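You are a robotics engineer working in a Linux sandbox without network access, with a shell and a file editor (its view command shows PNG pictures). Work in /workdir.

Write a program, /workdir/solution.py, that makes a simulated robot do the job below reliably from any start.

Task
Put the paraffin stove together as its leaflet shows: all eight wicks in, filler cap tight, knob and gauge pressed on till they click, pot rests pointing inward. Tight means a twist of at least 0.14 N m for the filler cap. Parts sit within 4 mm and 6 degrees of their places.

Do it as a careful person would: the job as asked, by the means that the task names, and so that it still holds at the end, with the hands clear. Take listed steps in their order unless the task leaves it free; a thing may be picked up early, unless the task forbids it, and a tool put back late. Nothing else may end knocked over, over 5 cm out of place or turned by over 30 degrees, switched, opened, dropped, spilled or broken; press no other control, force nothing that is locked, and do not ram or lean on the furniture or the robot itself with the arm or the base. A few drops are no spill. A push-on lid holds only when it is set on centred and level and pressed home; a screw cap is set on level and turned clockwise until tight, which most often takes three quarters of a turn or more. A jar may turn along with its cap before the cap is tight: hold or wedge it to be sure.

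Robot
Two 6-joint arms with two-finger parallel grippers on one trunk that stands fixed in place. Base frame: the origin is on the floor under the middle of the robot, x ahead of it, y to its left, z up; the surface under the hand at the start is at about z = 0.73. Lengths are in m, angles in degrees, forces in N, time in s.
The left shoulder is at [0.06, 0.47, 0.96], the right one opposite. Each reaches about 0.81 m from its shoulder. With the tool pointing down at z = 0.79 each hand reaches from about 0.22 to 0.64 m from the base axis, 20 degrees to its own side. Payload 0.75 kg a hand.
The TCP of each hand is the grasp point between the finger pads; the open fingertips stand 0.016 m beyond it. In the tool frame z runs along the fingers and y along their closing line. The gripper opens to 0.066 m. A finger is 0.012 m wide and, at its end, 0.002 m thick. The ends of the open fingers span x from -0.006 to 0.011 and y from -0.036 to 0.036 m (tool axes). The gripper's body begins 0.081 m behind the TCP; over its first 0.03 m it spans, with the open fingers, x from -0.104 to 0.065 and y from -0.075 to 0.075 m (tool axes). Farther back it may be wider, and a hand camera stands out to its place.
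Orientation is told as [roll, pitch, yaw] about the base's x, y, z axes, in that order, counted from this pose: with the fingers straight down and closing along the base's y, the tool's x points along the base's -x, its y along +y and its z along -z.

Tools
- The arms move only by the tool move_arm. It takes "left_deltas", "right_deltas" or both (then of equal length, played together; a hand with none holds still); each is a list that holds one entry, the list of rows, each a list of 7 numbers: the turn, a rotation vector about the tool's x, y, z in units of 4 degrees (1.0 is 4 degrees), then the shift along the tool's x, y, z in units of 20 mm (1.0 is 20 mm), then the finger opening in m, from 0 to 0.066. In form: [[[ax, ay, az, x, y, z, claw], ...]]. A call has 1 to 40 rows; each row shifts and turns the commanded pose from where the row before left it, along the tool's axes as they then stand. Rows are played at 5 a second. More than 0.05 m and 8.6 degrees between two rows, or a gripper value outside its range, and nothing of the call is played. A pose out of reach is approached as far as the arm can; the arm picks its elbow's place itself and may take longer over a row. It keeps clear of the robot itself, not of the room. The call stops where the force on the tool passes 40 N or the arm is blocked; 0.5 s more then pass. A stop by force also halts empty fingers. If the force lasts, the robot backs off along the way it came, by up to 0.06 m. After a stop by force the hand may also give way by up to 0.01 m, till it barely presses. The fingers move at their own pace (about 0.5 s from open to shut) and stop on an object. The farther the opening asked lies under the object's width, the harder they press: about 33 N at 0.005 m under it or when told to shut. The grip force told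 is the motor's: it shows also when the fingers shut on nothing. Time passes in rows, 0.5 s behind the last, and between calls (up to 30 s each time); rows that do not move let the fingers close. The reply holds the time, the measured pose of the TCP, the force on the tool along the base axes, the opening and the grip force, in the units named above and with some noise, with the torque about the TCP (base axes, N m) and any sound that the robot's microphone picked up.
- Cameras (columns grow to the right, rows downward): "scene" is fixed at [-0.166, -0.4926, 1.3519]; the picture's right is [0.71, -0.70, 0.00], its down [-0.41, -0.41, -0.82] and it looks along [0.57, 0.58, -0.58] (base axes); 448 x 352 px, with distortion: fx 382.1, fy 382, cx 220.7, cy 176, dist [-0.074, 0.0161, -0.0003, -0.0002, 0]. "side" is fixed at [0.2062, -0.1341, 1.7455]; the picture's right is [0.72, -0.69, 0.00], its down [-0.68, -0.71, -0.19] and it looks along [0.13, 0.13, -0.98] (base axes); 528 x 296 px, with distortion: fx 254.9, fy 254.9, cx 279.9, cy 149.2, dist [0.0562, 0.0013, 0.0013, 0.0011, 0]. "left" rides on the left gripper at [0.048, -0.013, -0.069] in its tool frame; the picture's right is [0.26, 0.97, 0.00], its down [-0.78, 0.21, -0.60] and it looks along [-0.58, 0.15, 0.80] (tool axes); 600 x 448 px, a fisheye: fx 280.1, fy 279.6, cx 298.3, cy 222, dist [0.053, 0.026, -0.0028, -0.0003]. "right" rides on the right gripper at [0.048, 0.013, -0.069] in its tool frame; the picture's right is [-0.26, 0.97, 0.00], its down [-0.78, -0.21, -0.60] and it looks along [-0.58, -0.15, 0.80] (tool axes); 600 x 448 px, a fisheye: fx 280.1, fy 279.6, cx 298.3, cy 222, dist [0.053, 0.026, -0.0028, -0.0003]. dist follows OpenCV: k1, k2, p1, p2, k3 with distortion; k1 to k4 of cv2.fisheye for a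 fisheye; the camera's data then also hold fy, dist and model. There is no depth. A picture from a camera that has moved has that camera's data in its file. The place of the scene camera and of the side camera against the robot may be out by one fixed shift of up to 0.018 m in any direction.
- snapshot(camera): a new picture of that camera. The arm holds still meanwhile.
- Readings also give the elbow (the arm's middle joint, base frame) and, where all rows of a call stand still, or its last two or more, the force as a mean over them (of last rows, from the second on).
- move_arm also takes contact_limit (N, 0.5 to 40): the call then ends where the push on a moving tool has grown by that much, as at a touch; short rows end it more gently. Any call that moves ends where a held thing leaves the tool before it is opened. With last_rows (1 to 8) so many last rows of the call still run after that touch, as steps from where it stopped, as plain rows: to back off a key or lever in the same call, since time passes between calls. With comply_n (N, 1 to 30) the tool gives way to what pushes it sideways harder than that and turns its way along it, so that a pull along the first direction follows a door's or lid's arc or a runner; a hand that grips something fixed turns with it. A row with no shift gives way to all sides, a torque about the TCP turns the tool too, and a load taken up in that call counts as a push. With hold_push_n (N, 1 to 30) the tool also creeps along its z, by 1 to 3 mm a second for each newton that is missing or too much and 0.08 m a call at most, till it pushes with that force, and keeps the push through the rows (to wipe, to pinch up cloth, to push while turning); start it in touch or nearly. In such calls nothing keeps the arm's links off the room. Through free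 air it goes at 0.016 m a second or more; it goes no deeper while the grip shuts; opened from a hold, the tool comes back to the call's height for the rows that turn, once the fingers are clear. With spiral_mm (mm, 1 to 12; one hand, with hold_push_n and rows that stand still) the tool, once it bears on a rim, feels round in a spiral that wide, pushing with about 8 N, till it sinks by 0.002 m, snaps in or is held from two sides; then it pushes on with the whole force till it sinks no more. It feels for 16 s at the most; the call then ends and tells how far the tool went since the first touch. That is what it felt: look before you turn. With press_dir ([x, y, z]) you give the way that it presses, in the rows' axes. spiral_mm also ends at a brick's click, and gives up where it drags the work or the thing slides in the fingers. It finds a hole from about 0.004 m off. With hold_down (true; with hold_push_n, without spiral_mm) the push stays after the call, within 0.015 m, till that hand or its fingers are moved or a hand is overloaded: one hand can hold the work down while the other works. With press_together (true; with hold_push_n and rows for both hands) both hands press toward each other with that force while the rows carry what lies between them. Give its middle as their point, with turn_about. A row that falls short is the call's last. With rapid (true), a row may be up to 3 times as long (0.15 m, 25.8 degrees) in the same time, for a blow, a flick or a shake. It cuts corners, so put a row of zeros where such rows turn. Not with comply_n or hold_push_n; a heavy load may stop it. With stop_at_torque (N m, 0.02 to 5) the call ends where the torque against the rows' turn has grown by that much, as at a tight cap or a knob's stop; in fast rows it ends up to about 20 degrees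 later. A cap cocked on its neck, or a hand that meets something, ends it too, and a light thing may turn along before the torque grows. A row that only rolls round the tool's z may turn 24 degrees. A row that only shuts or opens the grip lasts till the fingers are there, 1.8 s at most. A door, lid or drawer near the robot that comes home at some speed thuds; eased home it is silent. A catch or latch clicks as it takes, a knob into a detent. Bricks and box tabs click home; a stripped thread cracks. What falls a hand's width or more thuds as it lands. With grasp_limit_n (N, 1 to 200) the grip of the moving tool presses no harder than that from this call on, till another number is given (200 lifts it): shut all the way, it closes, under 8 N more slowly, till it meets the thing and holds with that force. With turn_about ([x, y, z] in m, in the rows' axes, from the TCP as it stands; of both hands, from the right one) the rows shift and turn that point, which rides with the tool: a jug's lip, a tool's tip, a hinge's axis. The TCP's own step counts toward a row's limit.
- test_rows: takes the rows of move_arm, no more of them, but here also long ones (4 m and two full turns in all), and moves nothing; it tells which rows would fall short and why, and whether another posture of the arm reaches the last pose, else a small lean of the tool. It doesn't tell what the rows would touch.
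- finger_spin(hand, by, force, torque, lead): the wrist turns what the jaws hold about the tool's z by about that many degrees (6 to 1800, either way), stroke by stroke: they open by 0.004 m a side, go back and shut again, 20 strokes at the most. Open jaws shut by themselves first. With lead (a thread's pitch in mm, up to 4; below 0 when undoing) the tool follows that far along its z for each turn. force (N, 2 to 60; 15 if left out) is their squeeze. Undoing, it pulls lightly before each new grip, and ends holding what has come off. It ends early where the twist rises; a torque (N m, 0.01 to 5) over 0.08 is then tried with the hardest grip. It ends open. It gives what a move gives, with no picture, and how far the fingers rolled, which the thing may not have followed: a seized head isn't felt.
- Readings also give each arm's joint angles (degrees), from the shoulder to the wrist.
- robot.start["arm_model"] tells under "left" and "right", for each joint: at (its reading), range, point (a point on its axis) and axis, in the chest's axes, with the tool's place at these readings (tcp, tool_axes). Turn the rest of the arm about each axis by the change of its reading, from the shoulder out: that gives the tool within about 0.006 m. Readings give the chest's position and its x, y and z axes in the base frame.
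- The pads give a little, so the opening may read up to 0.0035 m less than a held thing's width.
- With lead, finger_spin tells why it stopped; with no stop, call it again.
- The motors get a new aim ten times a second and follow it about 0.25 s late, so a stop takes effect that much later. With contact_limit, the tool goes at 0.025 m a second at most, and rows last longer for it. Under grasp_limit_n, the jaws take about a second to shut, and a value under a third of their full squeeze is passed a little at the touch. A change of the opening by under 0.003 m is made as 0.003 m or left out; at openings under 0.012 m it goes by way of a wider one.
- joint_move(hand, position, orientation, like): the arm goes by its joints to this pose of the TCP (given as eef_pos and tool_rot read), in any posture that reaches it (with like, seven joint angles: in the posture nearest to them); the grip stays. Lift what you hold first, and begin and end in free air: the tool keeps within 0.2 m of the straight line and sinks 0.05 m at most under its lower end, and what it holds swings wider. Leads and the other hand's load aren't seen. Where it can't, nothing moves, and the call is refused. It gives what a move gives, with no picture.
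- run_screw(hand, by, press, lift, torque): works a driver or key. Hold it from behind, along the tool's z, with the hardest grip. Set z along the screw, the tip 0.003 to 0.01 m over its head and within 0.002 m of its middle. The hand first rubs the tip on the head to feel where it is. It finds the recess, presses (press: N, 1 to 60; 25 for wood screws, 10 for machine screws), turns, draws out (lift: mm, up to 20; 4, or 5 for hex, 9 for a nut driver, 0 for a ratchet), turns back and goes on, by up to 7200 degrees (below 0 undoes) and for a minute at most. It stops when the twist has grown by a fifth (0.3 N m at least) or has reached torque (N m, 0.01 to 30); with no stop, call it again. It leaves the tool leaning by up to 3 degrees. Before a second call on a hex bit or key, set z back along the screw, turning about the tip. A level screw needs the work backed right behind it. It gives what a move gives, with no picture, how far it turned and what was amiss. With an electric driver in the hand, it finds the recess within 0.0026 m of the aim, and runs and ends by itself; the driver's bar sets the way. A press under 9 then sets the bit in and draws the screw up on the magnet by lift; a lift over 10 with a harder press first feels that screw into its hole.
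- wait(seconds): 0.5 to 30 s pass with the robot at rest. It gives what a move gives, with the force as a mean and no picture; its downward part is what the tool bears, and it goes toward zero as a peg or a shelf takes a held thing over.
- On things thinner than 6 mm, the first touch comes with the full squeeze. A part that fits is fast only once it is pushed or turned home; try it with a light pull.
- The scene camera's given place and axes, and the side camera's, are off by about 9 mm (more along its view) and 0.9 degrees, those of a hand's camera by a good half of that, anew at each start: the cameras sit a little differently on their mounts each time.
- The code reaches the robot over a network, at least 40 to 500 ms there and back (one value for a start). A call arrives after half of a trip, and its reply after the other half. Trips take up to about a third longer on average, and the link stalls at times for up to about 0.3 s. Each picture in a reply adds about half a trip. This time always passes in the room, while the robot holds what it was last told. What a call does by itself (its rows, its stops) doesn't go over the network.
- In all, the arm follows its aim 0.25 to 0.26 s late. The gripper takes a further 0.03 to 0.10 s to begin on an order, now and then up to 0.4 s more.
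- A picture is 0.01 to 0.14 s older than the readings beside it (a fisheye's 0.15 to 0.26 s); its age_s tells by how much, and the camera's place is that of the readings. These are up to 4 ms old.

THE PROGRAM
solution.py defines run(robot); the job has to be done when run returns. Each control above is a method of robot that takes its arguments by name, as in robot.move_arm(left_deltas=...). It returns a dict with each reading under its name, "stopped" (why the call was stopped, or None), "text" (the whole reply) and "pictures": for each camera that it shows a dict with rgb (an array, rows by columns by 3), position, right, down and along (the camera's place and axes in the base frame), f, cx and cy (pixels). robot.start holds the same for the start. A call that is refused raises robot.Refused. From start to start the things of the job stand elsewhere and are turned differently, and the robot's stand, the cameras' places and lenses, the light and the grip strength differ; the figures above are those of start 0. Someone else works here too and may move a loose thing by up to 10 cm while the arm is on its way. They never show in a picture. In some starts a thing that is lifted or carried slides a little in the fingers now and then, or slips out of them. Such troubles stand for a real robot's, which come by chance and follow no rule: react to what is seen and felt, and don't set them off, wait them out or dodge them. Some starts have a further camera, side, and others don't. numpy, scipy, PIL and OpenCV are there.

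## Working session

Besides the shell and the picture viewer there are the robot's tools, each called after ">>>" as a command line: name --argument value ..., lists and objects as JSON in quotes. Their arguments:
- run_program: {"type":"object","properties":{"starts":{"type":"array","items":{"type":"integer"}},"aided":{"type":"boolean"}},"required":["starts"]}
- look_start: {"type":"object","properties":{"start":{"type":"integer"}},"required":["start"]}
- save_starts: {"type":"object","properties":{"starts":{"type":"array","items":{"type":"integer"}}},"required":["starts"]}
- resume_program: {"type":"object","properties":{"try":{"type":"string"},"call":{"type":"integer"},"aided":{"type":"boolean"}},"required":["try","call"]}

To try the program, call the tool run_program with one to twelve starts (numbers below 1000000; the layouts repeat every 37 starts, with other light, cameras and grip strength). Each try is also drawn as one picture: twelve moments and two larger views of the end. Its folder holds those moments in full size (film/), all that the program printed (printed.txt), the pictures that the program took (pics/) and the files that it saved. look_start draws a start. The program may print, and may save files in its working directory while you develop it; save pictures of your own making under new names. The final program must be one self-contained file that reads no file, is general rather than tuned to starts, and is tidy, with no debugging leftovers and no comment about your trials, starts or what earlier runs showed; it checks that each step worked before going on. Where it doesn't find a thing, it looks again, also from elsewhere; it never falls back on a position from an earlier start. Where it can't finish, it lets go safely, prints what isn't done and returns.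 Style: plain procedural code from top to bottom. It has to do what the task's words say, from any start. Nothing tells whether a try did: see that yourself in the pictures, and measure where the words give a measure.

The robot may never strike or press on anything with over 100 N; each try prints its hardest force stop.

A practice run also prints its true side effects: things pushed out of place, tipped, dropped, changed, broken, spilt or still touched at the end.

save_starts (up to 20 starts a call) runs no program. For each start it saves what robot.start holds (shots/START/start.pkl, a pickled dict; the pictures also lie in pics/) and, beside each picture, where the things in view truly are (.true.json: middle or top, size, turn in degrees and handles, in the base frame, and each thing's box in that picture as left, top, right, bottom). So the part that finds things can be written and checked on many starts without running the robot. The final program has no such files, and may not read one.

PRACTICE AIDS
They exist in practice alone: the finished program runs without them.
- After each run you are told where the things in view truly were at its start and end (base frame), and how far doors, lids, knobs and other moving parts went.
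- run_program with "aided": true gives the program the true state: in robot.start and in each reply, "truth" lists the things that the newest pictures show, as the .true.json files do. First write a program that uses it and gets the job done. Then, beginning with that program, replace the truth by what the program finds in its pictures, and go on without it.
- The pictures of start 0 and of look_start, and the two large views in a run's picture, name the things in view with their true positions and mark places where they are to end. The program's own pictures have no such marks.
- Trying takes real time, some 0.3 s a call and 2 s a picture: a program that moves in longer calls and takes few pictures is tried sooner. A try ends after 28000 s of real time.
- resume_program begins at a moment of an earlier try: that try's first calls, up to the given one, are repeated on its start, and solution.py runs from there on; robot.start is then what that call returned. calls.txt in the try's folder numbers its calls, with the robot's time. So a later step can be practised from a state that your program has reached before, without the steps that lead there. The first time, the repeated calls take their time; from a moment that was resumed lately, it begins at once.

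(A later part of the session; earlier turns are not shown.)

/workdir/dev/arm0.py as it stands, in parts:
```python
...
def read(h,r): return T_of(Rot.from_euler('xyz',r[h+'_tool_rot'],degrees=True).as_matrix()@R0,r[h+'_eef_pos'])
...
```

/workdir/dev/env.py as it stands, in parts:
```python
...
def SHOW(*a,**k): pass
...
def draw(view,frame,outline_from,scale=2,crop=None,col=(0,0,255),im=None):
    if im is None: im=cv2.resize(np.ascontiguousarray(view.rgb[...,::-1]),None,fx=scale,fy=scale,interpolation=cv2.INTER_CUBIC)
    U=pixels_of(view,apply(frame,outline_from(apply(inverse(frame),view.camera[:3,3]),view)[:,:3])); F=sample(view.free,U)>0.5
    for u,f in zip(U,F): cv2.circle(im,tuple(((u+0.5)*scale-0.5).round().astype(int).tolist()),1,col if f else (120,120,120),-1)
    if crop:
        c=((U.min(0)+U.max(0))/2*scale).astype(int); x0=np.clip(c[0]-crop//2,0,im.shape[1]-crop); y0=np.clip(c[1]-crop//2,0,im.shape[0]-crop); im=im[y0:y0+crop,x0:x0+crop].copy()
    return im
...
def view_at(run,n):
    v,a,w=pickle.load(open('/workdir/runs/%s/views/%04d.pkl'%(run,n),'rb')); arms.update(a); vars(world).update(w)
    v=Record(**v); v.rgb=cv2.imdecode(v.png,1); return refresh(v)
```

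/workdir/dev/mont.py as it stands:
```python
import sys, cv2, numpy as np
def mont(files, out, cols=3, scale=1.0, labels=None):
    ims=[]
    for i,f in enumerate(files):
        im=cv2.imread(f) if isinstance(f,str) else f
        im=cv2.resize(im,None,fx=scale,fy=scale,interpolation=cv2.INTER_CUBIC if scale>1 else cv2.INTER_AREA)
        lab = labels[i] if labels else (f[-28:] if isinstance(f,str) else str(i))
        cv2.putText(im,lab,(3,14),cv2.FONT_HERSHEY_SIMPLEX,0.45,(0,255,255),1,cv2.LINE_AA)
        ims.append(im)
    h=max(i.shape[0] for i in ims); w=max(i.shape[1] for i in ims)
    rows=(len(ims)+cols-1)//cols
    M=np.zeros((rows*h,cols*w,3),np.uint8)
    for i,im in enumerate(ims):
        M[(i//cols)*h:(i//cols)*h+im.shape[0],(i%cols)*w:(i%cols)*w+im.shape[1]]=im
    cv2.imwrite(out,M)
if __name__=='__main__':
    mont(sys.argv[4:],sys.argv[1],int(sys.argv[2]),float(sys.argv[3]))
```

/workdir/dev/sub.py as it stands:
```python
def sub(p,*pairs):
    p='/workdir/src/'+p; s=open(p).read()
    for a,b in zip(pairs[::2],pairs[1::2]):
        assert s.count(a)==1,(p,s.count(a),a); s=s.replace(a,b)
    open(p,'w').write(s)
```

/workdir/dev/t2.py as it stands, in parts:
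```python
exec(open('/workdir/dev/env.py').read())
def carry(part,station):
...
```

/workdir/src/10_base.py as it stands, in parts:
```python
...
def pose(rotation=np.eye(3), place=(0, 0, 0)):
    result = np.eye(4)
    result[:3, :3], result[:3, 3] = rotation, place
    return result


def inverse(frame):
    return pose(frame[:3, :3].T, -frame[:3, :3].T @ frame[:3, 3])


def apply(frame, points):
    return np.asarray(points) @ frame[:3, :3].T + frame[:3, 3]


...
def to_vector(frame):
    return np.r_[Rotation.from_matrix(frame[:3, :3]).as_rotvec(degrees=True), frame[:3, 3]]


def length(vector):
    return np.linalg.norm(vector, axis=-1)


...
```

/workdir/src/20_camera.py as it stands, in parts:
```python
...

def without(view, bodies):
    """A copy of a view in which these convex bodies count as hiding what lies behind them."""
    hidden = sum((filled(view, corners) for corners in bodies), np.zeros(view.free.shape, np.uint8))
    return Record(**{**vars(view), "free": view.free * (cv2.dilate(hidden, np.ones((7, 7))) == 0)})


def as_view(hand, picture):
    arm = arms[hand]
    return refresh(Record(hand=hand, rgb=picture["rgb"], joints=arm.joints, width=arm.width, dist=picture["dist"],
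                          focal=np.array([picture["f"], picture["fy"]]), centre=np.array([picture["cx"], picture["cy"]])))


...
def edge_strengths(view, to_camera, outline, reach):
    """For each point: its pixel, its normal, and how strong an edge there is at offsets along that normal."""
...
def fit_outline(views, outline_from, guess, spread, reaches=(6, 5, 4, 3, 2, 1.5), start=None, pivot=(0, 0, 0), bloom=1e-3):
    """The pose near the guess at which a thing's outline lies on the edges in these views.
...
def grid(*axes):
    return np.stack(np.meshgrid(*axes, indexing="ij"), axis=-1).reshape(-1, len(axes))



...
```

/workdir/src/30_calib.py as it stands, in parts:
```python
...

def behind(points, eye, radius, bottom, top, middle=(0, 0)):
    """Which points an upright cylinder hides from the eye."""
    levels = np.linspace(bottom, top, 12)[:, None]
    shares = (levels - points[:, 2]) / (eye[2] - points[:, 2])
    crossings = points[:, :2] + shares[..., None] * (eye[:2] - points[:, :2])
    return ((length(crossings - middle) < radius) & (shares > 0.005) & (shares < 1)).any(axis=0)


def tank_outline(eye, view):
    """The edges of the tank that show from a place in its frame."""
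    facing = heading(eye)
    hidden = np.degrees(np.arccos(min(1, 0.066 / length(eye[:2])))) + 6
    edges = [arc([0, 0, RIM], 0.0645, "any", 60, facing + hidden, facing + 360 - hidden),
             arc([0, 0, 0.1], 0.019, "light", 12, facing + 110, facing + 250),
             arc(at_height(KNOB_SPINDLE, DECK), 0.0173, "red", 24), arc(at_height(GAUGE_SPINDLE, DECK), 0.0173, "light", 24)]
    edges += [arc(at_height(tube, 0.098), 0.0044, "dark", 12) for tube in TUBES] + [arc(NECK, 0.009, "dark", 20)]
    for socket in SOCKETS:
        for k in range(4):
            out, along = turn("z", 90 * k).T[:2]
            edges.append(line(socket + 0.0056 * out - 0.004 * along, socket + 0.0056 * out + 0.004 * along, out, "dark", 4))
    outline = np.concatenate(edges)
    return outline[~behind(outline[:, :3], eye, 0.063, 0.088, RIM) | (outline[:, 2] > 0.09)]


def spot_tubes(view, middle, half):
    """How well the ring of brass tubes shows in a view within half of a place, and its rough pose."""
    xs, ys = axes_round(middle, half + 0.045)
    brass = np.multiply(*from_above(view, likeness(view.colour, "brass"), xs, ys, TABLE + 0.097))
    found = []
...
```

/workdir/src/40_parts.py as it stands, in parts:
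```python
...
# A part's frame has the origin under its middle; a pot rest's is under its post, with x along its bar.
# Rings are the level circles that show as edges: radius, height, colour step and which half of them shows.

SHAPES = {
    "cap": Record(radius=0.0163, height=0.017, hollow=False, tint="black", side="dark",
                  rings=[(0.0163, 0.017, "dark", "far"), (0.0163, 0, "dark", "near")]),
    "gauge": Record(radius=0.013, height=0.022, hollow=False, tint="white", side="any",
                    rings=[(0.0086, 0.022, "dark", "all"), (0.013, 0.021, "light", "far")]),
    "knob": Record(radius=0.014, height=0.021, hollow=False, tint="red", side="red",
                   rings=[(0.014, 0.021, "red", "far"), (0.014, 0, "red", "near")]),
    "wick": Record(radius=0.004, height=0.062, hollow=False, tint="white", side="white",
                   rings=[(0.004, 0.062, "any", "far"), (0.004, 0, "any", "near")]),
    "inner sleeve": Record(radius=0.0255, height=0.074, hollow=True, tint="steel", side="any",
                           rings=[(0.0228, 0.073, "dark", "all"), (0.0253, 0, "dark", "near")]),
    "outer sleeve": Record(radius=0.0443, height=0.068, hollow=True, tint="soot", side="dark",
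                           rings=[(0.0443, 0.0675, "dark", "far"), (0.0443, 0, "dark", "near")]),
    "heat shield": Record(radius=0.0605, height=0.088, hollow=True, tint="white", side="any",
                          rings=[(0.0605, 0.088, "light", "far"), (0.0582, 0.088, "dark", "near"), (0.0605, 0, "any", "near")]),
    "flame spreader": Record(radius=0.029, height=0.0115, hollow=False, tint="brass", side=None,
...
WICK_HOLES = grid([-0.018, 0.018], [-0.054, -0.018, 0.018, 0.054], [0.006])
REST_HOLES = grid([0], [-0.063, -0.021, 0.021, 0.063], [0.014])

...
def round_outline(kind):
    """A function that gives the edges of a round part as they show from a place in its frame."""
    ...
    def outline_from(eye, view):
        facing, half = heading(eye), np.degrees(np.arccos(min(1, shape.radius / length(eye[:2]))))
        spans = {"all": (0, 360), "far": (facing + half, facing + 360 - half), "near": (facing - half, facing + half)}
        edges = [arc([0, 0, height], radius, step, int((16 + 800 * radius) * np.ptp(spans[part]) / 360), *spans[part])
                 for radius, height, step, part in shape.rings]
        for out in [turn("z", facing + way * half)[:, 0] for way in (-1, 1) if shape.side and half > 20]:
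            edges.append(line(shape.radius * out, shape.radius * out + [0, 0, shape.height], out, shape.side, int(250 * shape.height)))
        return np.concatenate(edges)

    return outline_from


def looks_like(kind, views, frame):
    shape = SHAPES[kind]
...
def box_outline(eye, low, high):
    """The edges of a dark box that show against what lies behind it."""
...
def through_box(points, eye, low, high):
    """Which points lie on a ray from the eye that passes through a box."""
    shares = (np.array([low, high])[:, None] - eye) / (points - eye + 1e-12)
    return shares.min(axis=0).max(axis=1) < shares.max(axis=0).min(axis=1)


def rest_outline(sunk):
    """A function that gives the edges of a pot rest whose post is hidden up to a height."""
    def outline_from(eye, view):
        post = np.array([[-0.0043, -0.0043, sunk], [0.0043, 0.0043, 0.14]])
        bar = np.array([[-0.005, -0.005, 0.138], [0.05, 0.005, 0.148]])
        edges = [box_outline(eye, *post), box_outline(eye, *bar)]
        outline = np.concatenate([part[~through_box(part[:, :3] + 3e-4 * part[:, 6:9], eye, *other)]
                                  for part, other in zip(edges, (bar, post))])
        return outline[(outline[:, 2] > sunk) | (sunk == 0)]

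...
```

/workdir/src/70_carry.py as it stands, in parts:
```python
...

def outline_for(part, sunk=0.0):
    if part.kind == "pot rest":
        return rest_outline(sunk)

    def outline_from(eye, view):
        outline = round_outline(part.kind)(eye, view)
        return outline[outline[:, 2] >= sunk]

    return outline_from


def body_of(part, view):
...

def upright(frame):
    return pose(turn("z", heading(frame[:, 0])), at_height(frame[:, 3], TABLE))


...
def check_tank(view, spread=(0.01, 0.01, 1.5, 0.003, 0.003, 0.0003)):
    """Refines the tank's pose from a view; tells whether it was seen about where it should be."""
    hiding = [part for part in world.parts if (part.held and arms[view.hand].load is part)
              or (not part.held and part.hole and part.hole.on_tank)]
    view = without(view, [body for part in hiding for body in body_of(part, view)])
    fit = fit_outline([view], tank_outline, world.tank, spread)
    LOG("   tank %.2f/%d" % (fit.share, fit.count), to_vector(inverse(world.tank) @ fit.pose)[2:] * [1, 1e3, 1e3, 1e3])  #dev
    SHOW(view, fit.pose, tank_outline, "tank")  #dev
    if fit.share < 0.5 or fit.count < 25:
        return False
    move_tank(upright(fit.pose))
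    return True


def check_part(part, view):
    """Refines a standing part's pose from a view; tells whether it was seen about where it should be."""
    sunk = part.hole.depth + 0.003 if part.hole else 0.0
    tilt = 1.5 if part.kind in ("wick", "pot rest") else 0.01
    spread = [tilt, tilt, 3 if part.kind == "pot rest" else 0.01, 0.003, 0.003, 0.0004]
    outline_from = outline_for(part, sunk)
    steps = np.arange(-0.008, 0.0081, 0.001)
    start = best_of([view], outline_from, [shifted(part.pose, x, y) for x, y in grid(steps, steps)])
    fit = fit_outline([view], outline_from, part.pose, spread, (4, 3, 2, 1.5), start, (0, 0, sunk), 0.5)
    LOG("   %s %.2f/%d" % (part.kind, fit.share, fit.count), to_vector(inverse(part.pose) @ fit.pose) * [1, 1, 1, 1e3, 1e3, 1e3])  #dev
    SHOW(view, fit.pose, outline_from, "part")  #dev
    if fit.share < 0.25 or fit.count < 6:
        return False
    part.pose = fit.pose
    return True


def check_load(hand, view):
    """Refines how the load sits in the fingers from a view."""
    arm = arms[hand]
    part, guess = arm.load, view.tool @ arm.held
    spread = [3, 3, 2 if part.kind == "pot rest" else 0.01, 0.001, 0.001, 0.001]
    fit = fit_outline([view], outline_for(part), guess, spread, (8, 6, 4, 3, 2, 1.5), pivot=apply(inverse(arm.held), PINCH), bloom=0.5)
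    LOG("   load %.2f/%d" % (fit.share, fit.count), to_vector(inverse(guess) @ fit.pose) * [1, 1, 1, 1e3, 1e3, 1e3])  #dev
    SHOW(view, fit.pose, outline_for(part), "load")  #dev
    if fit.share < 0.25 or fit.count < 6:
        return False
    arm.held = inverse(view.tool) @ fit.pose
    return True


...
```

```bash
cd /workdir && cat > /tmp/d.py <<'EOF'
exec(open('/workdir/dev/env.py').read())
ims=[]
for run,n,held in (('026_start2',251,0),('022_start2',276,0),('022_start2',258,1),('022_start2',283,1)):
    v=view_at(run,n); dR=lambda x:length(x.pose[:3,3]-SHOULDER['right'])
    if held: part=arms[v.hand].load; fr=v.tool@arms[v.hand].held
    else: part=min([p for p in world.parts if p.kind=='wick'],key=lambda p:length(p.pose[:2,3]-apply(v.tool,[0,0,.06])[:2])); fr=part.pose
    of=outline_for(part,0 if held else 0.023)
    f=fit_outline([v],of,fr,[1.5,1.5,.01,.003,.003,.0004],(8,6,4,3),bloom=1.5); print(f.share,f.count,to_vector(inverse(fr)@f.pose)*[1,1,1,1e3,1e3,1e3])
    tc=inverse(v.camera)@f.pose; o=of(inverse(tc)[:3,3],v); px,nm,off,st,seen=edge_strengths(v,tc,o,4)
    print(np.array([off[s.argmax()] for s in st])[seen]); print(st.max(1)[seen])
    ims.append(draw(v,f.pose,of,5,500))
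cv2.imwrite('v/m.jpg',np.hstack(ims)[::,::])
EOF
python3 /tmp/d.py
```

```text
0.8888888888888888 24 [ 0.54  0.59  0.   -0.91 -0.96 -0.04]
[-2.25 -1.5  -1.25 -0.5  -0.5  -1.   -1.5  -1.75  3.75 -1.   -1.25 -1.25 -1.   -1.   -1.   -1.25  3.25  3.5  -1.25 -1.25 -1.   -1.   -1.   -1.   -1.5  -1.5  -0.5 ]
[0.15 0.18 0.23 0.25 0.23 0.13 0.08 0.06 0.15 0.15 0.15 0.15 0.14 0.14 0.17 0.13 0.1  0.14 0.11 0.11 0.11 0.11 0.12 0.13 0.12 0.11 0.13]
0.9629629629629629 26 [ 0.39 -0.2  -0.   -1.38 -0.6  -0.02]
[-0.5  -1.   -1.25 -0.75 -0.5  -0.5  -0.5  -0.75 -0.5  -0.75 -0.5  -0.5  -0.5  -0.5  -0.75 -1.   -1.75 -0.75 -0.75 -0.75 -0.5  -0.75 -0.75 -0.75 -0.5  -0.5  -0.5 ]
[0.18 0.17 0.2  0.17 0.17 0.19 0.21 0.19 0.16 0.16 0.11 0.11 0.1  0.14 0.14 0.12 0.11 0.16 0.2  0.18 0.18 0.17 0.16 0.17 0.18 0.21 0.22]
0.8571428571428571 30 [-0.05 -0.19 -0.   -0.16 -0.68 -0.05]
[-0.75 -0.25 -0.5   4.    3.25 -0.25 -0.5  -0.5  -0.5  -0.75 -0.75 -0.5  -0.25 -0.25 -0.75 -0.75 -0.25 -0.75 -0.25  0.    0.   -0.75 -0.75 -0.5  -0.5  -0.5  -0.75 -0.5   4.   -0.25 -0.25 -0.75 -1.  ]
[0.06 0.06 0.06 0.03 0.15 0.13 0.15 0.19 0.2  0.23 0.23 0.25 0.25 0.26 0.07 0.09 0.14 0.13 0.11 0.16 0.17 0.13 0.12 0.15 0.13 0.11 0.11 0.16 0.06 0.28 0.25 0.25 0.26]
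0.875 28 [-0.15  5.1   0.01 -3.27  0.59  0.15]
[-0.75 -0.75  0.    4.   -1.25 -0.75 -0.5  -0.5   4.    4.   -0.5  -0.75 -0.75 -0.75 -1.   -1.5  -1.25 -0.75 -0.5  -0.5  -0.5  -1.   -0.75 -0.75 -0.75 -0.5  -0.75 -0.75 -1.25 -1.  ]
[0.21 0.26 0.22 0.12 0.02 0.15 0.19 0.25 0.38 0.34 0.28 0.26 0.23 0.21 0.09 0.08 0.08 0.11 0.11 0.08 0.08 0.07 0.13 0.14 0.18 0.24 0.23 0.13 0.1  0.1 ]
```

View /workdir/v/m.jpg

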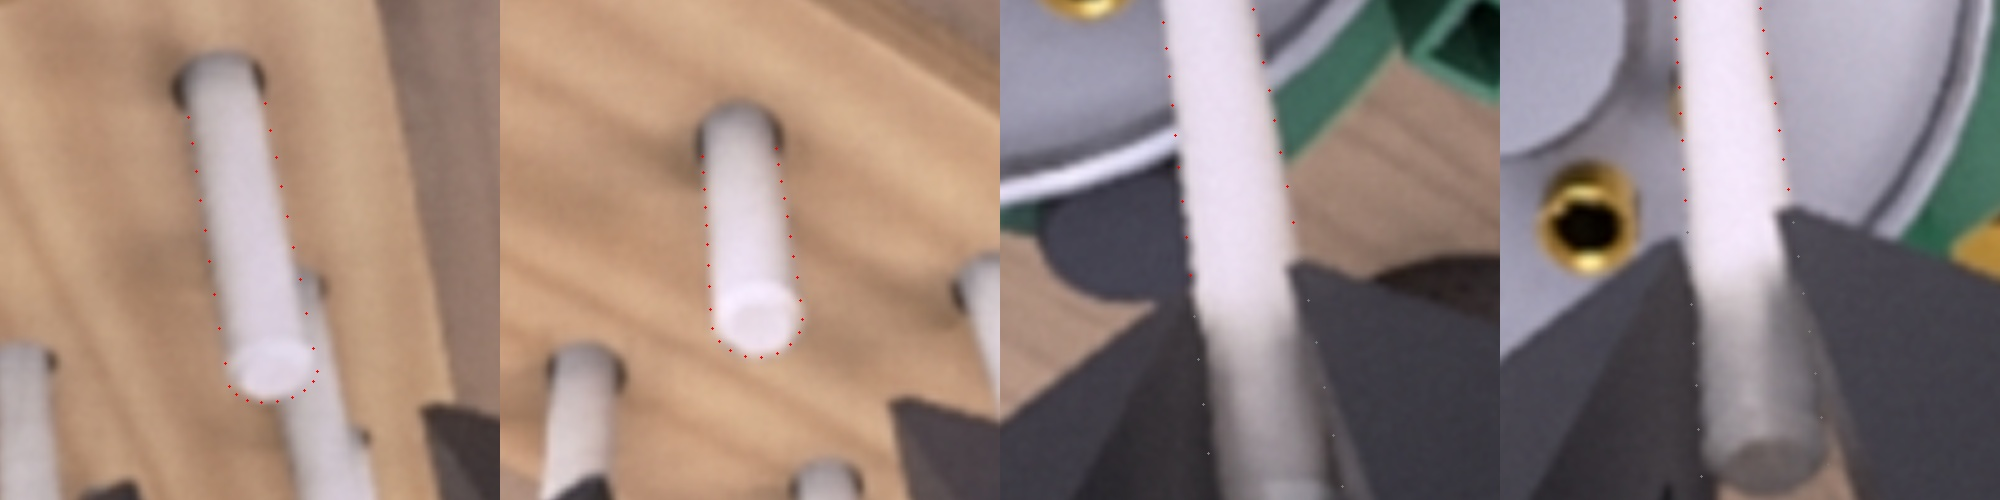

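```bash
cd /workdir && python3 - <<'EOF'
exec(open('/workdir/dev/sub.py').read())
sub('40_parts.py','"wick": Record(radius=0.004,','"wick": Record(radius=0.0037,','rings=[(0.004, 0.062, "any", "far"), (0.004, 0, "any", "near")]','rings=[(0.0036, 0.0616, "any", "far"), (0.0036, 0.0004, "any", "near")]')
sub('70_carry.py','(4, 3, 2, 1.5), start','(4, 3, 2, 2), start','(8, 6, 4, 3, 2, 1.5), pivot','(8, 6, 4, 3, 2, 2), pivot')
EOF
```

```text
(no output)
```

>>> resume_program --try "021_start2" --call 249 --aided true

```text
start 2: the program ran to its end; ended at 1134 s after 251 calls; force stops 0; side effects: none; picture: runs/027_start2/film.png
truly, at the start (base frame, m): stove tank middle [0.564, 0.057, 0.78], turned 91.0 degrees; stove wick middle [0.356, -0.105, 0.767], turned -1.0 degrees; stove wick middle [0.392, -0.105, 0.767], turned -1.0 degrees; stove wick middle [0.355, -0.141, 0.767], turned -1.0 degrees; stove wick middle [0.391, -0.141, 0.767], turned -1.0 degrees; stove wick middle [0.355, -0.177, 0.767], turned -1.0 degrees; stove wick middle [0.391, -0.177, 0.767], turned -1.0 degrees; stove wick middle [0.354, -0.213, 0.767], turned -1.0 degrees; stove wick middle [0.39, -0.213, 0.767], turned -1.0 degrees; inner sleeve middle [0.389, 0.293, 0.767], turned -1.0 degrees; outer sleeve middle [0.492, 0.262, 0.764], turned 5.0 degrees; heat shield middle [0.64, 0.242, 0.774], turned 5.0 degrees; flame spreader middle [0.387, 0.192, 0.743], turned 132.0 degrees; pot rest middle [0.522, -0.23, 0.819], turned -88.0 degrees; pot rest middle [0.564, -0.229, 0.819], turned -88.0 degrees; pot rest middle [0.606, -0.227, 0.819], turned -88.0 degrees
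truly, at the end (base frame, m): stove tank middle [0.401, 0.043, 0.78], turned 101.0 degrees; stove wick middle [0.372, 0.024, 0.817], turned -9.0 degrees; stove wick middle [0.394, 0.01, 0.817], turned 9.0 degrees; stove wick middle [0.368, 0.049, 0.817], turned -42.0 degrees; stove wick middle [0.42, 0.014, 0.817], turned -41.0 degrees; inner sleeve middle [0.401, 0.044, 0.859], turned -5.0 degrees; outer sleeve middle [0.4, 0.043, 0.856], turned -43.0 degrees; heat shield middle [0.394, 0.04, 0.872], turned -65.0 degrees; flame spreader middle [0.402, 0.044, 0.9], turned -157.0 degrees; pot rest middle [0.522, -0.23, 0.819], turned -88.0 degrees; pot rest middle [0.564, -0.229, 0.819], turned -88.0 degrees; pot rest middle [0.606, -0.227, 0.819], turned -88.0 degrees; pot rest middle [0.648, -0.226, 0.819], turned -88.0 degrees; filler cap middle [0.454, 0.123, 0.796], turned 121.0 degrees; wick knob middle [0.481, -0.01, 0.797], turned 69.0 degrees; fuel gauge middle [0.321, 0.097, 0.797], turned 84.0 degrees
calls 500 clock 1133.6 cpu 7
```

```bash
cd /workdir && cut -c1-160 runs/027_start2/log.txt | grep -v 'settle\|lifted\|width\|at grasp'
```

```text
 249 carry wick right cost 1.7 [0.    0.    0.054] lean 30
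 251    wick 0.93/25 [ 0.421  0.575 -0.    -0.959 -0.539 -0.05 ]
 258    load 0.86/31 [-0.1 -1.1  0.   0.6  0.1 -0.7]
 258    tank 0.81/95 [-0.234 -0.424 -0.447  0.227]
 263    lowered [1.  0.3 3. ] [0.6 0.7 1.6] w 0.0066 
 264    lowered [ 2.1  3.1 23.7] [ -8.6 -14.3  17.6] w 0.0066 
 267    wick 1.00/17 [-0.621 -0.09  -0.     0.05   0.41  -0.003]
 267 carry wick right cost 1.7 [0.    0.    0.054] lean 30
 269    wick 0.89/24 [ 0.518  0.783  0.    -0.548 -0.312 -0.036]
 275    load 0.97/34 [-0.415 -0.644 -0.     0.499 -0.165 -0.344]
 275    tank 0.78/69 [-0.313  0.326  0.294  0.204]
 280    lowered [1.  0.9 5.6] [-0.6  0.6  6.7] w 0.0066 
 281    lowered [ 2.9  2.8 24.1] [ -6.9 -11.3  18.6] w 0.0066 
 284    wick 0.94/16 [ 0.001 -0.084  0.     0.305 -0.617  0.013]
 284 carry wick right cost 1.3 [0.    0.    0.054] lean 20
 286    wick 0.93/25 [ 0.6  0.2 -0.  -3.7 -1.6 -0. ]
 293    load 0.91/32 [-0.032 -0.532  0.     0.686  0.152  0.464]
 293    tank 0.78/131 [ 0.7 -0.4 -1.5  0.5]
 297    lowered [ 0.2 -0.5  1.2] [0.1 1.4 2.2] w 0.0066 
 298    lowered [-0.4  0.1  3.1] [ 0.1 -0.9  8.5] w 0.0066 
 301    wick 1.00/17 [-0.049 -0.075  0.    -0.502 -0.077  0.001]
 301 carry wick right cost 1.2 [0.    0.    0.054] lean 20
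 303    wick 0.96/26 [ 0.8  0.4 -0.  -5.6 -1.8 -0.1]
 310    load 0.89/31 [-0.11  -0.306 -0.     0.421  0.084  0.259]
 310    tank 0.83/88 [-0.147  0.264  0.354  0.377]
 315    lowered [0.8 0.8 5.9] [ 0.2 -0.2  5.6] w 0.0066 
 316    lowered [ 1.2  1.3 19.3] [ -8.6 -12.5  14.5] w 0.0066 
 319    wick 1.00/17 [-0.007 -0.113  0.    -0.83  -0.179 -0.003]
 319 carry wick right cost 0.8 [0.    0.    0.054] lean 20
 321    wick 0.93/25 [ 0.2  0.4 -0.  -5.3  1.2 -0. ]
 327    load 0.67/24 [ 0.488  0.387  0.    -0.289 -0.14  -0.232]
 327    tank 0.75/122 [ 0.139 -0.14  -0.149  0.47 ]
 332    lowered [0.2 0.5 5.7] [-1.3 -1.2  6. ] w 0.0066 
 333    lowered [1.  0.6 6.9] [-2.5 -4.   5.3] w 0.0062 
 336    wick 1.00/17 [ 0.146 -0.087 -0.    -0.279 -0.586  0.013]
 336 carry wick right cost 0.8 [0.    0.    0.054] lean 20
 338    wick 0.96/26 [ 0.6  0.6  0.  -7.9 -1.4 -0. ]
 344    load 0.85/29 [ 0.062  0.226  0.    -0.128 -0.041  0.162]
 344    tank 0.73/101 [ 0.08   0.106 -0.158  0.556]
 349    lowered [ 0.1 -0.3  2.4] [1.  1.1 2.4] w 0.0062 
 350    lowered [-0.3  0.3  2.5] [0.8 1.2 1.5] w 0.0062 
 353    wick 1.00/17 [ 0.047 -0.147  0.    -0.683 -0.108 -0.007]
 353 carry wick right cost 0.4 [0.    0.    0.054] lean 10
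 355    wick 0.96/26 [ 0.4 -0.6 -0.  -5.3  1.5 -0. ]
 362    load 0.74/26 [ 0.8  1.5  0.  -1.2  0.4 -0. ]
 362    tank 0.69/84 [-0.072 -0.272 -0.017  0.5  ]
 369    lowered [1.2 2.3 7. ] [ 0.   2.1 10. ] w 0.0066 
 370    lowered [ 2.7  3.2 24.4] [-3.4 -6.9 20.3] w 0.0066 
 373    wick 0.88/15 [-0.466  0.061  0.    -0.74  -0.122  0.006]
 373 carry wick right cost 0.4 [0.    0.    0.054] lean 10
 375    wick 0.96/26 [ 0.7 -1.3 -0.  -5.8 -1.9 -0. ]
 382    load 0.91/32 [ 0.   1.4  0.  -1.5  0.  -0.2]
 382    tank 0.75/97 [-0.055  0.371 -0.13   0.594]
 386    lowered [0.9 0.8 6. ] [0.6 0.2 4.7] w 0.0066 
 387    lowered [0.3 0.6 5.4] [0.7 0.4 3. ] w 0.0066 
 390    wick 1.00/17 [ 0.212 -0.003 -0.    -0.569 -0.011  0.014]
 390 inner sleeve left 0.09417985192955625 0.0
 393    inner sleeve 0.63/51 [ 0.  -0.   0.   0.   2.6  0.1]
 404    load 0.70/47 [ 0.4 -1.1  0.   0.4  0.6  0.3]
 404    tank 0.81/48 [ 0.306 -0.267  0.279 -0.265]
 409 truth-est [ 3.  -0.4  0.3] tilt 1
 410    lowered [2.1 0.1 1. ] [ 2.4 -3.2 11.6] w 0.0495 
 410 dz 0.006 [-0.3 -2.5 99.3]
 411    lowered [2.  0.1 5.1] [ 5.1 -4.8  8.6] w 0.0495 
 411 dz 0.002 [-0.4 -2.6 99.4]
 412    lowered [ 1.9 -0.1  8.5] [ 0.1 -1.4 14.4] w 0.0495 
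 412 dz -0.002 [-0.9 -2.4 98.8]
 415    tank 0.73/58 [-0.181  0.076  0.322 -0.659]
 415    inner sleeve 0.70/45 [ 0.    -0.     0.    -0.818  0.063 -0.128]
 415 truth-est [ 2.9  0.1 -0.3] tilt 0
 415 outer sleeve left 0.47170383813429917 10.0
 417    outer sleeve 0.84/57 [-0.  -0.  -0.  -0.5  1.3 -0. ]
 428    load 0.42/24 [ 2.4 -5.4 -0.   5.2  0.8 -0.7]
 428    tank 0.97/29 [-0.048 -0.367 -0.235  0.042]
 436 truth-est [2.2 0.4 1.5] tilt 3
 437    lowered [0.4 0.5 2. ] [ 7.4 -7.  -0.1] w 0.0020 
 437 dz 0.006 [  0.2  -0.9 100. ]
 438    lowered [-0.5  1.1  0.7] [ 1.6 -0.3  1.1] w 0.0020 
 438 dz 0.002 [ 0.6  0.2 95. ]
 439    lowered [ 2.1 -0.8  2.6] [-7.4  7.3 -0.4] w 0.0020 
 439 dz -0.002 [-1.6 -2.5 92.6]
 440    lowered [ 2.1 -0.3  6. ] [ 4.3 -2.8 14.3] w 0.0020 
 440 dz -0.006 [-1.9 -2.5 92.1]
 441    lowered [ 2.1 -0.5  9.9] [ 1.4 -0.1 15.6] w 0.0020 
 441 dz -0.01 [-1.7 -3.1 91.7]
 444    tank 0.90/46 [0.003 0.592 0.137 0.057]
 444    outer sleeve 0.49/23 [-0.   0.   0.   1.3  1.9 -0.3]
 444 truth-est [ 3.9 -1.2 -0.3] tilt 0
 444 heat shield left 0.1560502731167217 0.0
 446    heat shield 0.95/71 [-0.   0.  -0.  -1.6 -0.9 -0.6]
 459    load 0.48/23 [ 3.1 -3.9  0.   6.   5.5 -3. ]
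 459    tank 0.92/22 [-0.06  -0.264  0.196  0.034]
 467 truth-est [-5.2 -1.6  1.5] tilt 4
 468    lowered [ 0.5 -0.9 -3.4] [ 2.3 -1.9  6.3] w 0.0020 
 468 dz 0.006 [-0.7 -0.5 94.7]
 469    lowered [-0.2 -0.2  1.2] [ 4.8 -4.4 -1.7] w 0.0020 
 469 dz 0.002 [-0.5 -0.1 95.7]
 470    lowered [ 1.2 -0.6  4. ] [ 2.4  0.8 15.7] w 0.0020 
 470 dz -0.002 [-1.6 -1.8 94.7]
 471    lowered [ 1.2 -1.   7. ] [ 2.1  2.2 17.9] w 0.0020 
 471 dz -0.006 [-2.2 -1.9 93.8]
 474    tank 0.94/29 [ 0.236 -0.075 -0.072  0.114]
 474    heat shield 0.43/13 [-0.  -0.   0.  -2.9 -2.1 -0.1]
 474 truth-est [-4.2 -4.1  5.7] tilt 5
 474 flame spreader left 0.33761306565813193 0.0
 476    flame spreader 1.00/34 [-0.    -0.     0.    -0.406  0.778 -0.117]
 484    load 1.00/26 [-0.686  0.223 -0.    -0.674 -0.039 -0.805]
 484    tank 1.00/1 [1.1 0.5 4.2 0. ]
 492 truth-est [ 3.6 -0.2  0.9] tilt 0
 493    lowered [-0.6  0.3 -2.7] [-2.1  2.3  0.4] w 0.0121 
 493 dz 0.006 [  0.7   0.6 160.3]
 494    lowered [ 0.2  1.3 -0.3] [ 6.8 -9.1 -0.1] w 0.0121 
 494 dz 0.002 [  1.3  -0.4 158.7]
 495    lowered [0.3 0.  1. ] [-3.3  5.9  2.8] w 0.0121 
 495 dz -0.002 [ -0.   -0.3 156. ]
 496    lowered [ 0.6 -0.1  4.8] [-2.4  2.8  9.4] w 0.0121 
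 496 dz -0.006 [ -0.3  -0.6 155.8]
 497    lowered [ 1.  -0.5  8.7] [ 1.  -1.2 17.9] w 0.0121 
 497 dz -0.01 [ -0.9  -1.  155.7]
 500    tank 0.75/3 [-0.2 -2.3 -0.   0. ]
 500    flame spreader 0.00/0 [0. 0. 0. 0. 0. 0.]
 500 truth-est [ 3.8 -0.1  0. ] tilt 0
```

```bash
cd /workdir && cat > dev/vw.py <<'EOF'
exec(open('/workdir/dev/env.py').read())
# usage: vw.py run:n ... ; draws believed load outline (red) and tank outline (green) on the full picture
ims=[]
for a in sys.argv[1:]:
    run,n=a.split(':'); v=view_at(run,int(n)); arm=arms[v.hand]; im=draw(v,world.tank,tank_outline,1.1,col=(0,255,0))
    if arm.load: im=draw(v,v.tool@arm.held,outline_for(arm.load),1.1,im=im)
    cv2.putText(im,a,(2,12),0,0.45,(0,255,255),1); ims.append(im)
while len(ims)%2: ims.append(ims[0]*0)
cv2.imwrite('/workdir/v/m.jpg',np.vstack([np.hstack(ims[i:i+2]) for i in range(0,len(ims),2)]),[1,90])
EOF
python3 dev/vw.py 027_start2:404 027_start2:428 027_start2:459 027_start2:484
```

```text
(no output)
```

View /workdir/v/m.jpg

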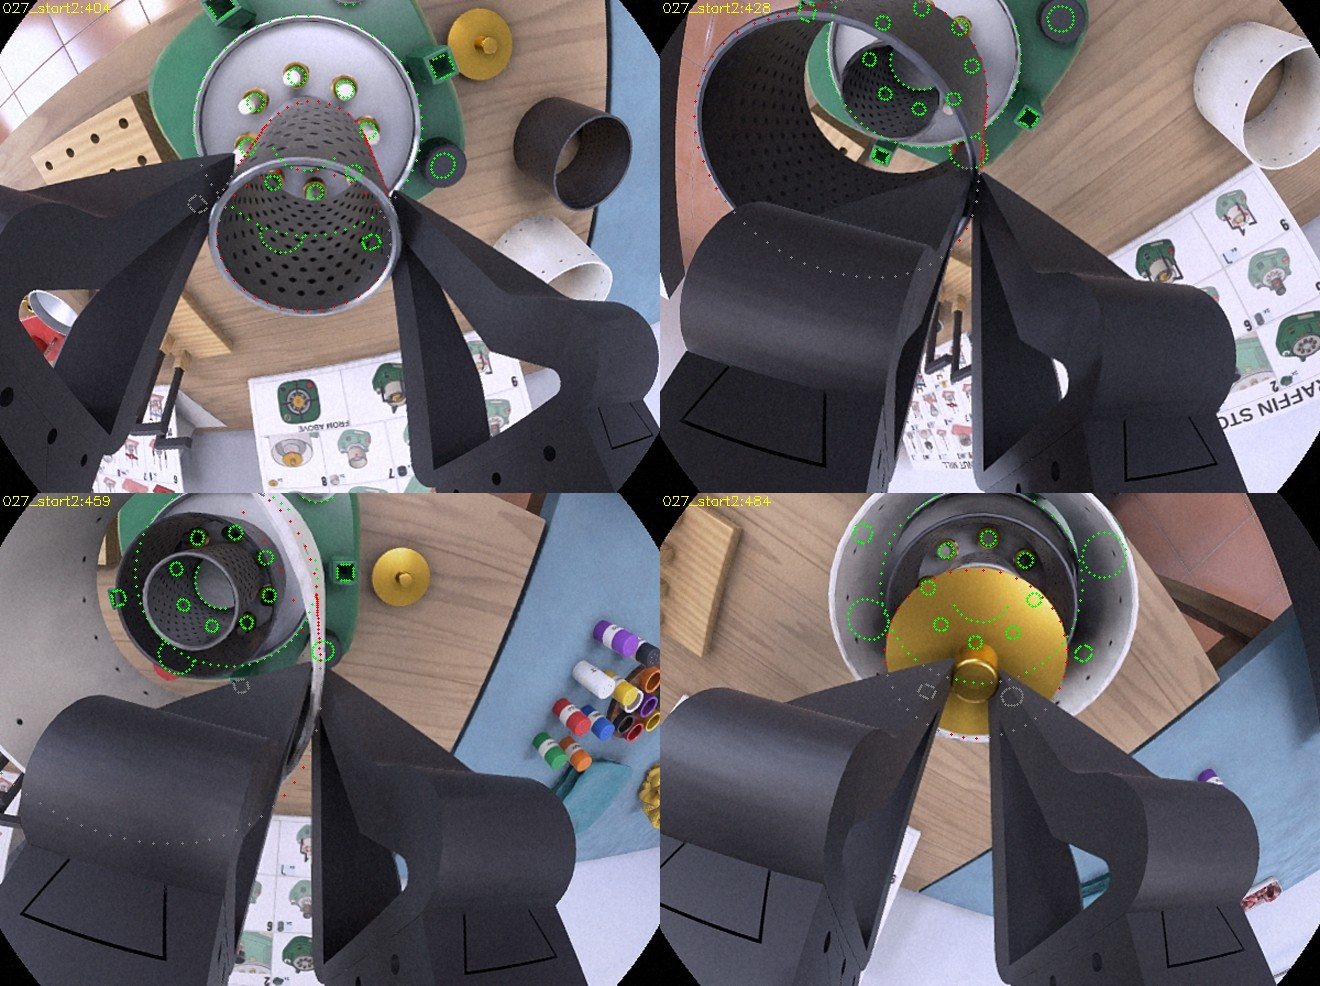

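```bash
cd /workdir && python3 - <<'EOF'
exec(open('/workdir/dev/sub.py').read())
import re
# drop hull masks
s=open('src/20_camera.py').read(); a=s.index('def without('); b=s.index('def as_view('); open('src/20_camera.py','w').write(s[:a]+s[b:])
sub('30_calib.py','''def behind(points, eye, radius, bottom, top, middle=(0, 0)):
    """Which points an upright cylinder hides from the eye."""
    levels = np.linspace(bottom, top, 12)[:, None]
    shares = (levels - points[:, 2]) / (eye[2] - points[:, 2])
    crossings = points[:, :2] + shares[..., None] * (eye[:2] - points[:, :2])
    return ((length(crossings - middle) < radius) & (shares > 0.005) & (shares < 1)).any(axis=0)
''','''def behind(points, eye, radius, bottom, top, bore=0.0):
    """Which points an upright cylinder or tube round the origin hides from the eye."""
    rays = eye - points
    first, last = (np.clip((level - points[:, 2]) / np.maximum(rays[:, 2], 1e-6), 0, 1) for level in (bottom, top))
    nearest = np.clip(-(points * rays)[:, :2].sum(axis=1) / (length(rays[:, :2]) ** 2 + 1e-12), first, last)
    radii = [length((points + share[:, None] * rays)[:, :2]) for share in (nearest, first, last)]
    return (last > first) & (radii[0] < radius) & (np.maximum(*radii[1:]) >= bore)
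''')
sub('40_parts.py','''# Rings are the level circles that show as edges: radius, height, colour step and which half of them shows.''',
'''# Rings are the level circles that show as edges: radius, height, colour step and which side of them shows.''',
'''rings=[(0.0228, 0.073, "dark", "all"), (0.0253, 0, "dark", "near")]),''','''rings=[(0.0228, 0.073, "dark", "all"), (0.0253, 0, "dark", "near"), (0.0228, 0, "any", "far")]),''',
'''rings=[(0.0443, 0.0675, "dark", "far"), (0.0443, 0, "dark", "near")]),''','''rings=[(0.0443, 0.0675, "dark", "far"), (0.0443, 0, "dark", "near"), (0.0418, 0, "light", "far")]),''',
'''rings=[(0.0605, 0.088, "light", "far"), (0.0582, 0.088, "dark", "near"), (0.0605, 0, "any", "near")]),''','''rings=[(0.0605, 0.088, "light", "far"), (0.0582, 0.088, "dark", "near"), (0.0605, 0, "any", "near"),
                                 (0.0582, 0, "any", "far")]),''',
'''        return np.concatenate(edges)

    return outline_from


def looks_like''','''        outline = np.concatenate(edges)
        return outline[(length(outline[:, :2]) > shape.radius - 0.001) | (outline[:, 2] > 0.001)
                       | ~behind(outline[:, :3], eye, 1, shape.height - 0.001, shape.height, shape.radius - 0.004)]

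    return outline_from


def looks_like''',
'''    return shares.min(axis=0).max(axis=1) < shares.max(axis=0).min(axis=1)
''','''    return shares.min(axis=0).max(axis=1) < np.minimum(shares.max(axis=0).min(axis=1), 1)
''')
s=open('src/70_carry.py').read(); a=s.index('def outline_for('); b=s.index('def upright(')
s=s[:a]+'''def hides(part, view, points):
    """Which points a part hides from a view, with a little to spare."""
    back = inverse(view.tool @ arms[view.hand].held if part.held else part.pose)
    points, eye = apply(back, points), apply(back, view.camera[:3, 3])
    if part.kind == "pot rest":
        return through_box(points, eye, *POST + [[-0.002], [0.002]]) | through_box(points, eye, *BAR + [[-0.002], [0.002]])
    shape = SHAPES[part.kind]
    return behind(points, eye, shape.radius + 0.001, -0.002, shape.height + 0.001, (shape.radius - 0.004) * shape.hollow)


def in_sight(outline_from, frame, *own):
    """The outline of a thing at about this pose without what other parts and the burner hide."""
    def visible_from(eye, view):
        outline = outline_from(eye, view)
        points = apply(frame, outline[:, :3])
        hidden = behind(apply(inverse(world.tank), points), apply(inverse(world.tank), view.camera[:3, 3]), 0.063, 0.085, 0.09)
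        for part in world.parts:
            if not any(part is other for other in own) and (not part.held or arms[view.hand].load is part):
                hidden |= hides(part, view, points)
        return outline[~hidden]

    return visible_from


def outline_for(part, frame, sunk=0.0):
    def outline_from(eye, view):
        outline = (rest_outline(sunk) if part.kind == "pot rest" else round_outline(part.kind))(eye, view)
        return outline[outline[:, 2] >= sunk - 1e-6]

    return in_sight(outline_from, frame, part)


def stove_outline(eye, view):
    """The edges of the tank and of the larger parts that are on it, in the tank's frame."""
    edges = [in_sight(tank_outline, world.tank)(eye, view)]
    for part in world.parts:
        if part.fitted and part.kind not in ("wick", "pot rest"):
            place = apply(inverse(world.tank), part.pose[:3, 3])
            outline = outline_for(part, world.tank @ pose(place=place), 0.01 * SHAPES[part.kind].hollow)(eye - place, view)
            edges.append(outline + np.pad(place, (0, 9)))
    return np.concatenate(edges)


'''+s[b:]
open('src/70_carry.py','w').write(s)
sub('70_carry.py','''    hiding = [part for part in world.parts if (part.held and arms[view.hand].load is part)
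              or (not part.held and part.hole and part.hole.on_tank)]
    view = without(view, [body for part in hiding for body in body_of(part, view)])
    fit = fit_outline([view], tank_outline, world.tank, spread)''','''    fit = fit_outline([view], stove_outline, world.tank, spread)''',
'SHOW(view, fit.pose, tank_outline, "tank")','SHOW(view, fit.pose, stove_outline, "tank")',
'outline_from = outline_for(part, sunk)','outline_from = outline_for(part, part.pose, sunk)',
'''    spread = [3, 3, 2 if part.kind == "pot rest" else 0.01, 0.001, 0.001, 0.001]
    fit = fit_outline([view], outline_for(part), guess,''','''    spread = [3, 3, 2, 0.001, 0.001, 0.001]
    fit = fit_outline([view], outline_for(part, guess), guess,''','SHOW(view, fit.pose, outline_for(part), "load")','SHOW(view, fit.pose, outline_for(part, guess), "load")')
sub('40_parts.py','''        post = np.array([[-0.0043, -0.0043, sunk], [0.0043, 0.0043, 0.14]])
        bar = np.array([[-0.005, -0.005, 0.138], [0.05, 0.005, 0.148]])
        edges = [box_outline(eye, *post), box_outline(eye, *bar)]''','''        post = POST + [[0, 0, sunk], [0, 0, 0]]
        edges = [box_outline(eye, *post), box_outline(eye, *BAR)]''','zip(edges, (bar, post))','zip(edges, (BAR, post))',
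'REST_HOLES = grid(','POST = np.array([[-0.0043, -0.0043, 0], [0.0043, 0.0043, 0.14]])\nBAR = np.array([[-0.005, -0.005, 0.138], [0.05, 0.005, 0.148]])\nREST_HOLES = grid(')
EOF
sed -i 's/outline_for(arm.load)/outline_for(arm.load,v.tool@arm.held)/' dev/vw.py
cat > /tmp/d.py <<'EOF'
exec(open('/workdir/dev/env.py').read())
ims=[]
for run,n in (('027_start2',404),('027_start2',428),('027_start2',459),('013_start0',95)):
    v=view_at(run,n); arm=arms[v.hand]; part=arm.load; g=v.tool@arm.held; of=outline_for(part,g)
    for p in world.parts: p.fitted=bool(p.hole and p.hole.on_tank and not p.held)
    for R in ((8,6,4,3,2,2),(14,10,8,6,4,3,2,2)):
        f=fit_outline([v],of,g,[3,3,2,.001,.001,.001],R,pivot=apply(inverse(arm.held),PINCH),bloom=0.5)
        T=[t for t in v.truth if t['name']==part.kind][0]; c=[0,0,SHAPES[part.kind].height/2]
        print(part.kind,round(f.share,2),f.count,to_vector(inverse(g)@f.pose)*[1,1,1,1e3,1e3,1e3],'truth-guess',(T['centre']-apply(g,c))*1e3,'truth-fit',(T['centre']-apply(f.pose,c))*1e3,T['tilt'],np.degrees(np.arccos(f.pose[2,2])).round(1))
    t=fit_outline([v],stove_outline,world.tank,(0.01,0.01,1.5,.003,.003,.0003)); print('  tank',round(t.share,2),t.count)
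    ims.append(draw(v,f.pose,of,1.1,im=draw(v,t.pose,stove_outline,1.1,col=(0,255,0))))
cv2.imwrite('/workdir/v/m.jpg',np.vstack([np.hstack(ims[i:i+2]) for i in range(0,len(ims),2)]),[1,90])
EOF
python3 /tmp/d.py
```

```text
inner sleeve 0.71 55 [ 0.47 -1.03  0.06 -0.12  0.52  0.93] truth-guess [ 2.68 -0.8   0.18] truth-fit [ 3.22 -1.4  -0.76] 1 0.8
inner sleeve 0.73 56 [ 0.48 -1.03  0.06 -0.12  0.52  0.93] truth-guess [ 2.68 -0.8   0.18] truth-fit [ 3.21 -1.4  -0.75] 1 0.8
  tank 0.76 84
outer sleeve 0.46 35 [-0.62 -0.36  1.32  1.81 -0.82 -1.35] truth-guess [2.74 0.32 0.18] truth-fit [2.44 1.94 1.54] 1 0.4
outer sleeve 0.47 36 [-0.68  0.26  2.11  2.02 -0.96 -1.94] truth-guess [2.74 0.32 0.18] truth-fit [2.26 2.49 2.13] 1 0.8
  tank 0.81 94
heat shield 0.44 28 [ 2.29 -0.87  2.92  4.64  5.03 -2.18] truth-guess [-1.23  1.1  -2.15] truth-fit [-5.47 -1.9   0.  ] 3 3.3
heat shield 0.92 55 [ 1.97  0.43 -3.11 -4.5   2.88 -2.55] truth-guess [-1.23  1.1  -2.15] truth-fit [ 2.86 -0.57  0.43] 3 2.8
  tank 0.49 107
outer sleeve 0.94 61 [ 0.12  0.06 -0.11  0.06  0.15 -0.17] truth-guess [-2.87  0.71 -0.63] truth-fit [-2.99  0.72 -0.46] 1 0.3
outer sleeve 0.94 61 [ 0.11  0.06 -0.11  0.06  0.15 -0.17] truth-guess [-2.87  0.71 -0.63] truth-fit [-2.99  0.72 -0.46] 1 0.3
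  tank 0.0 0
```

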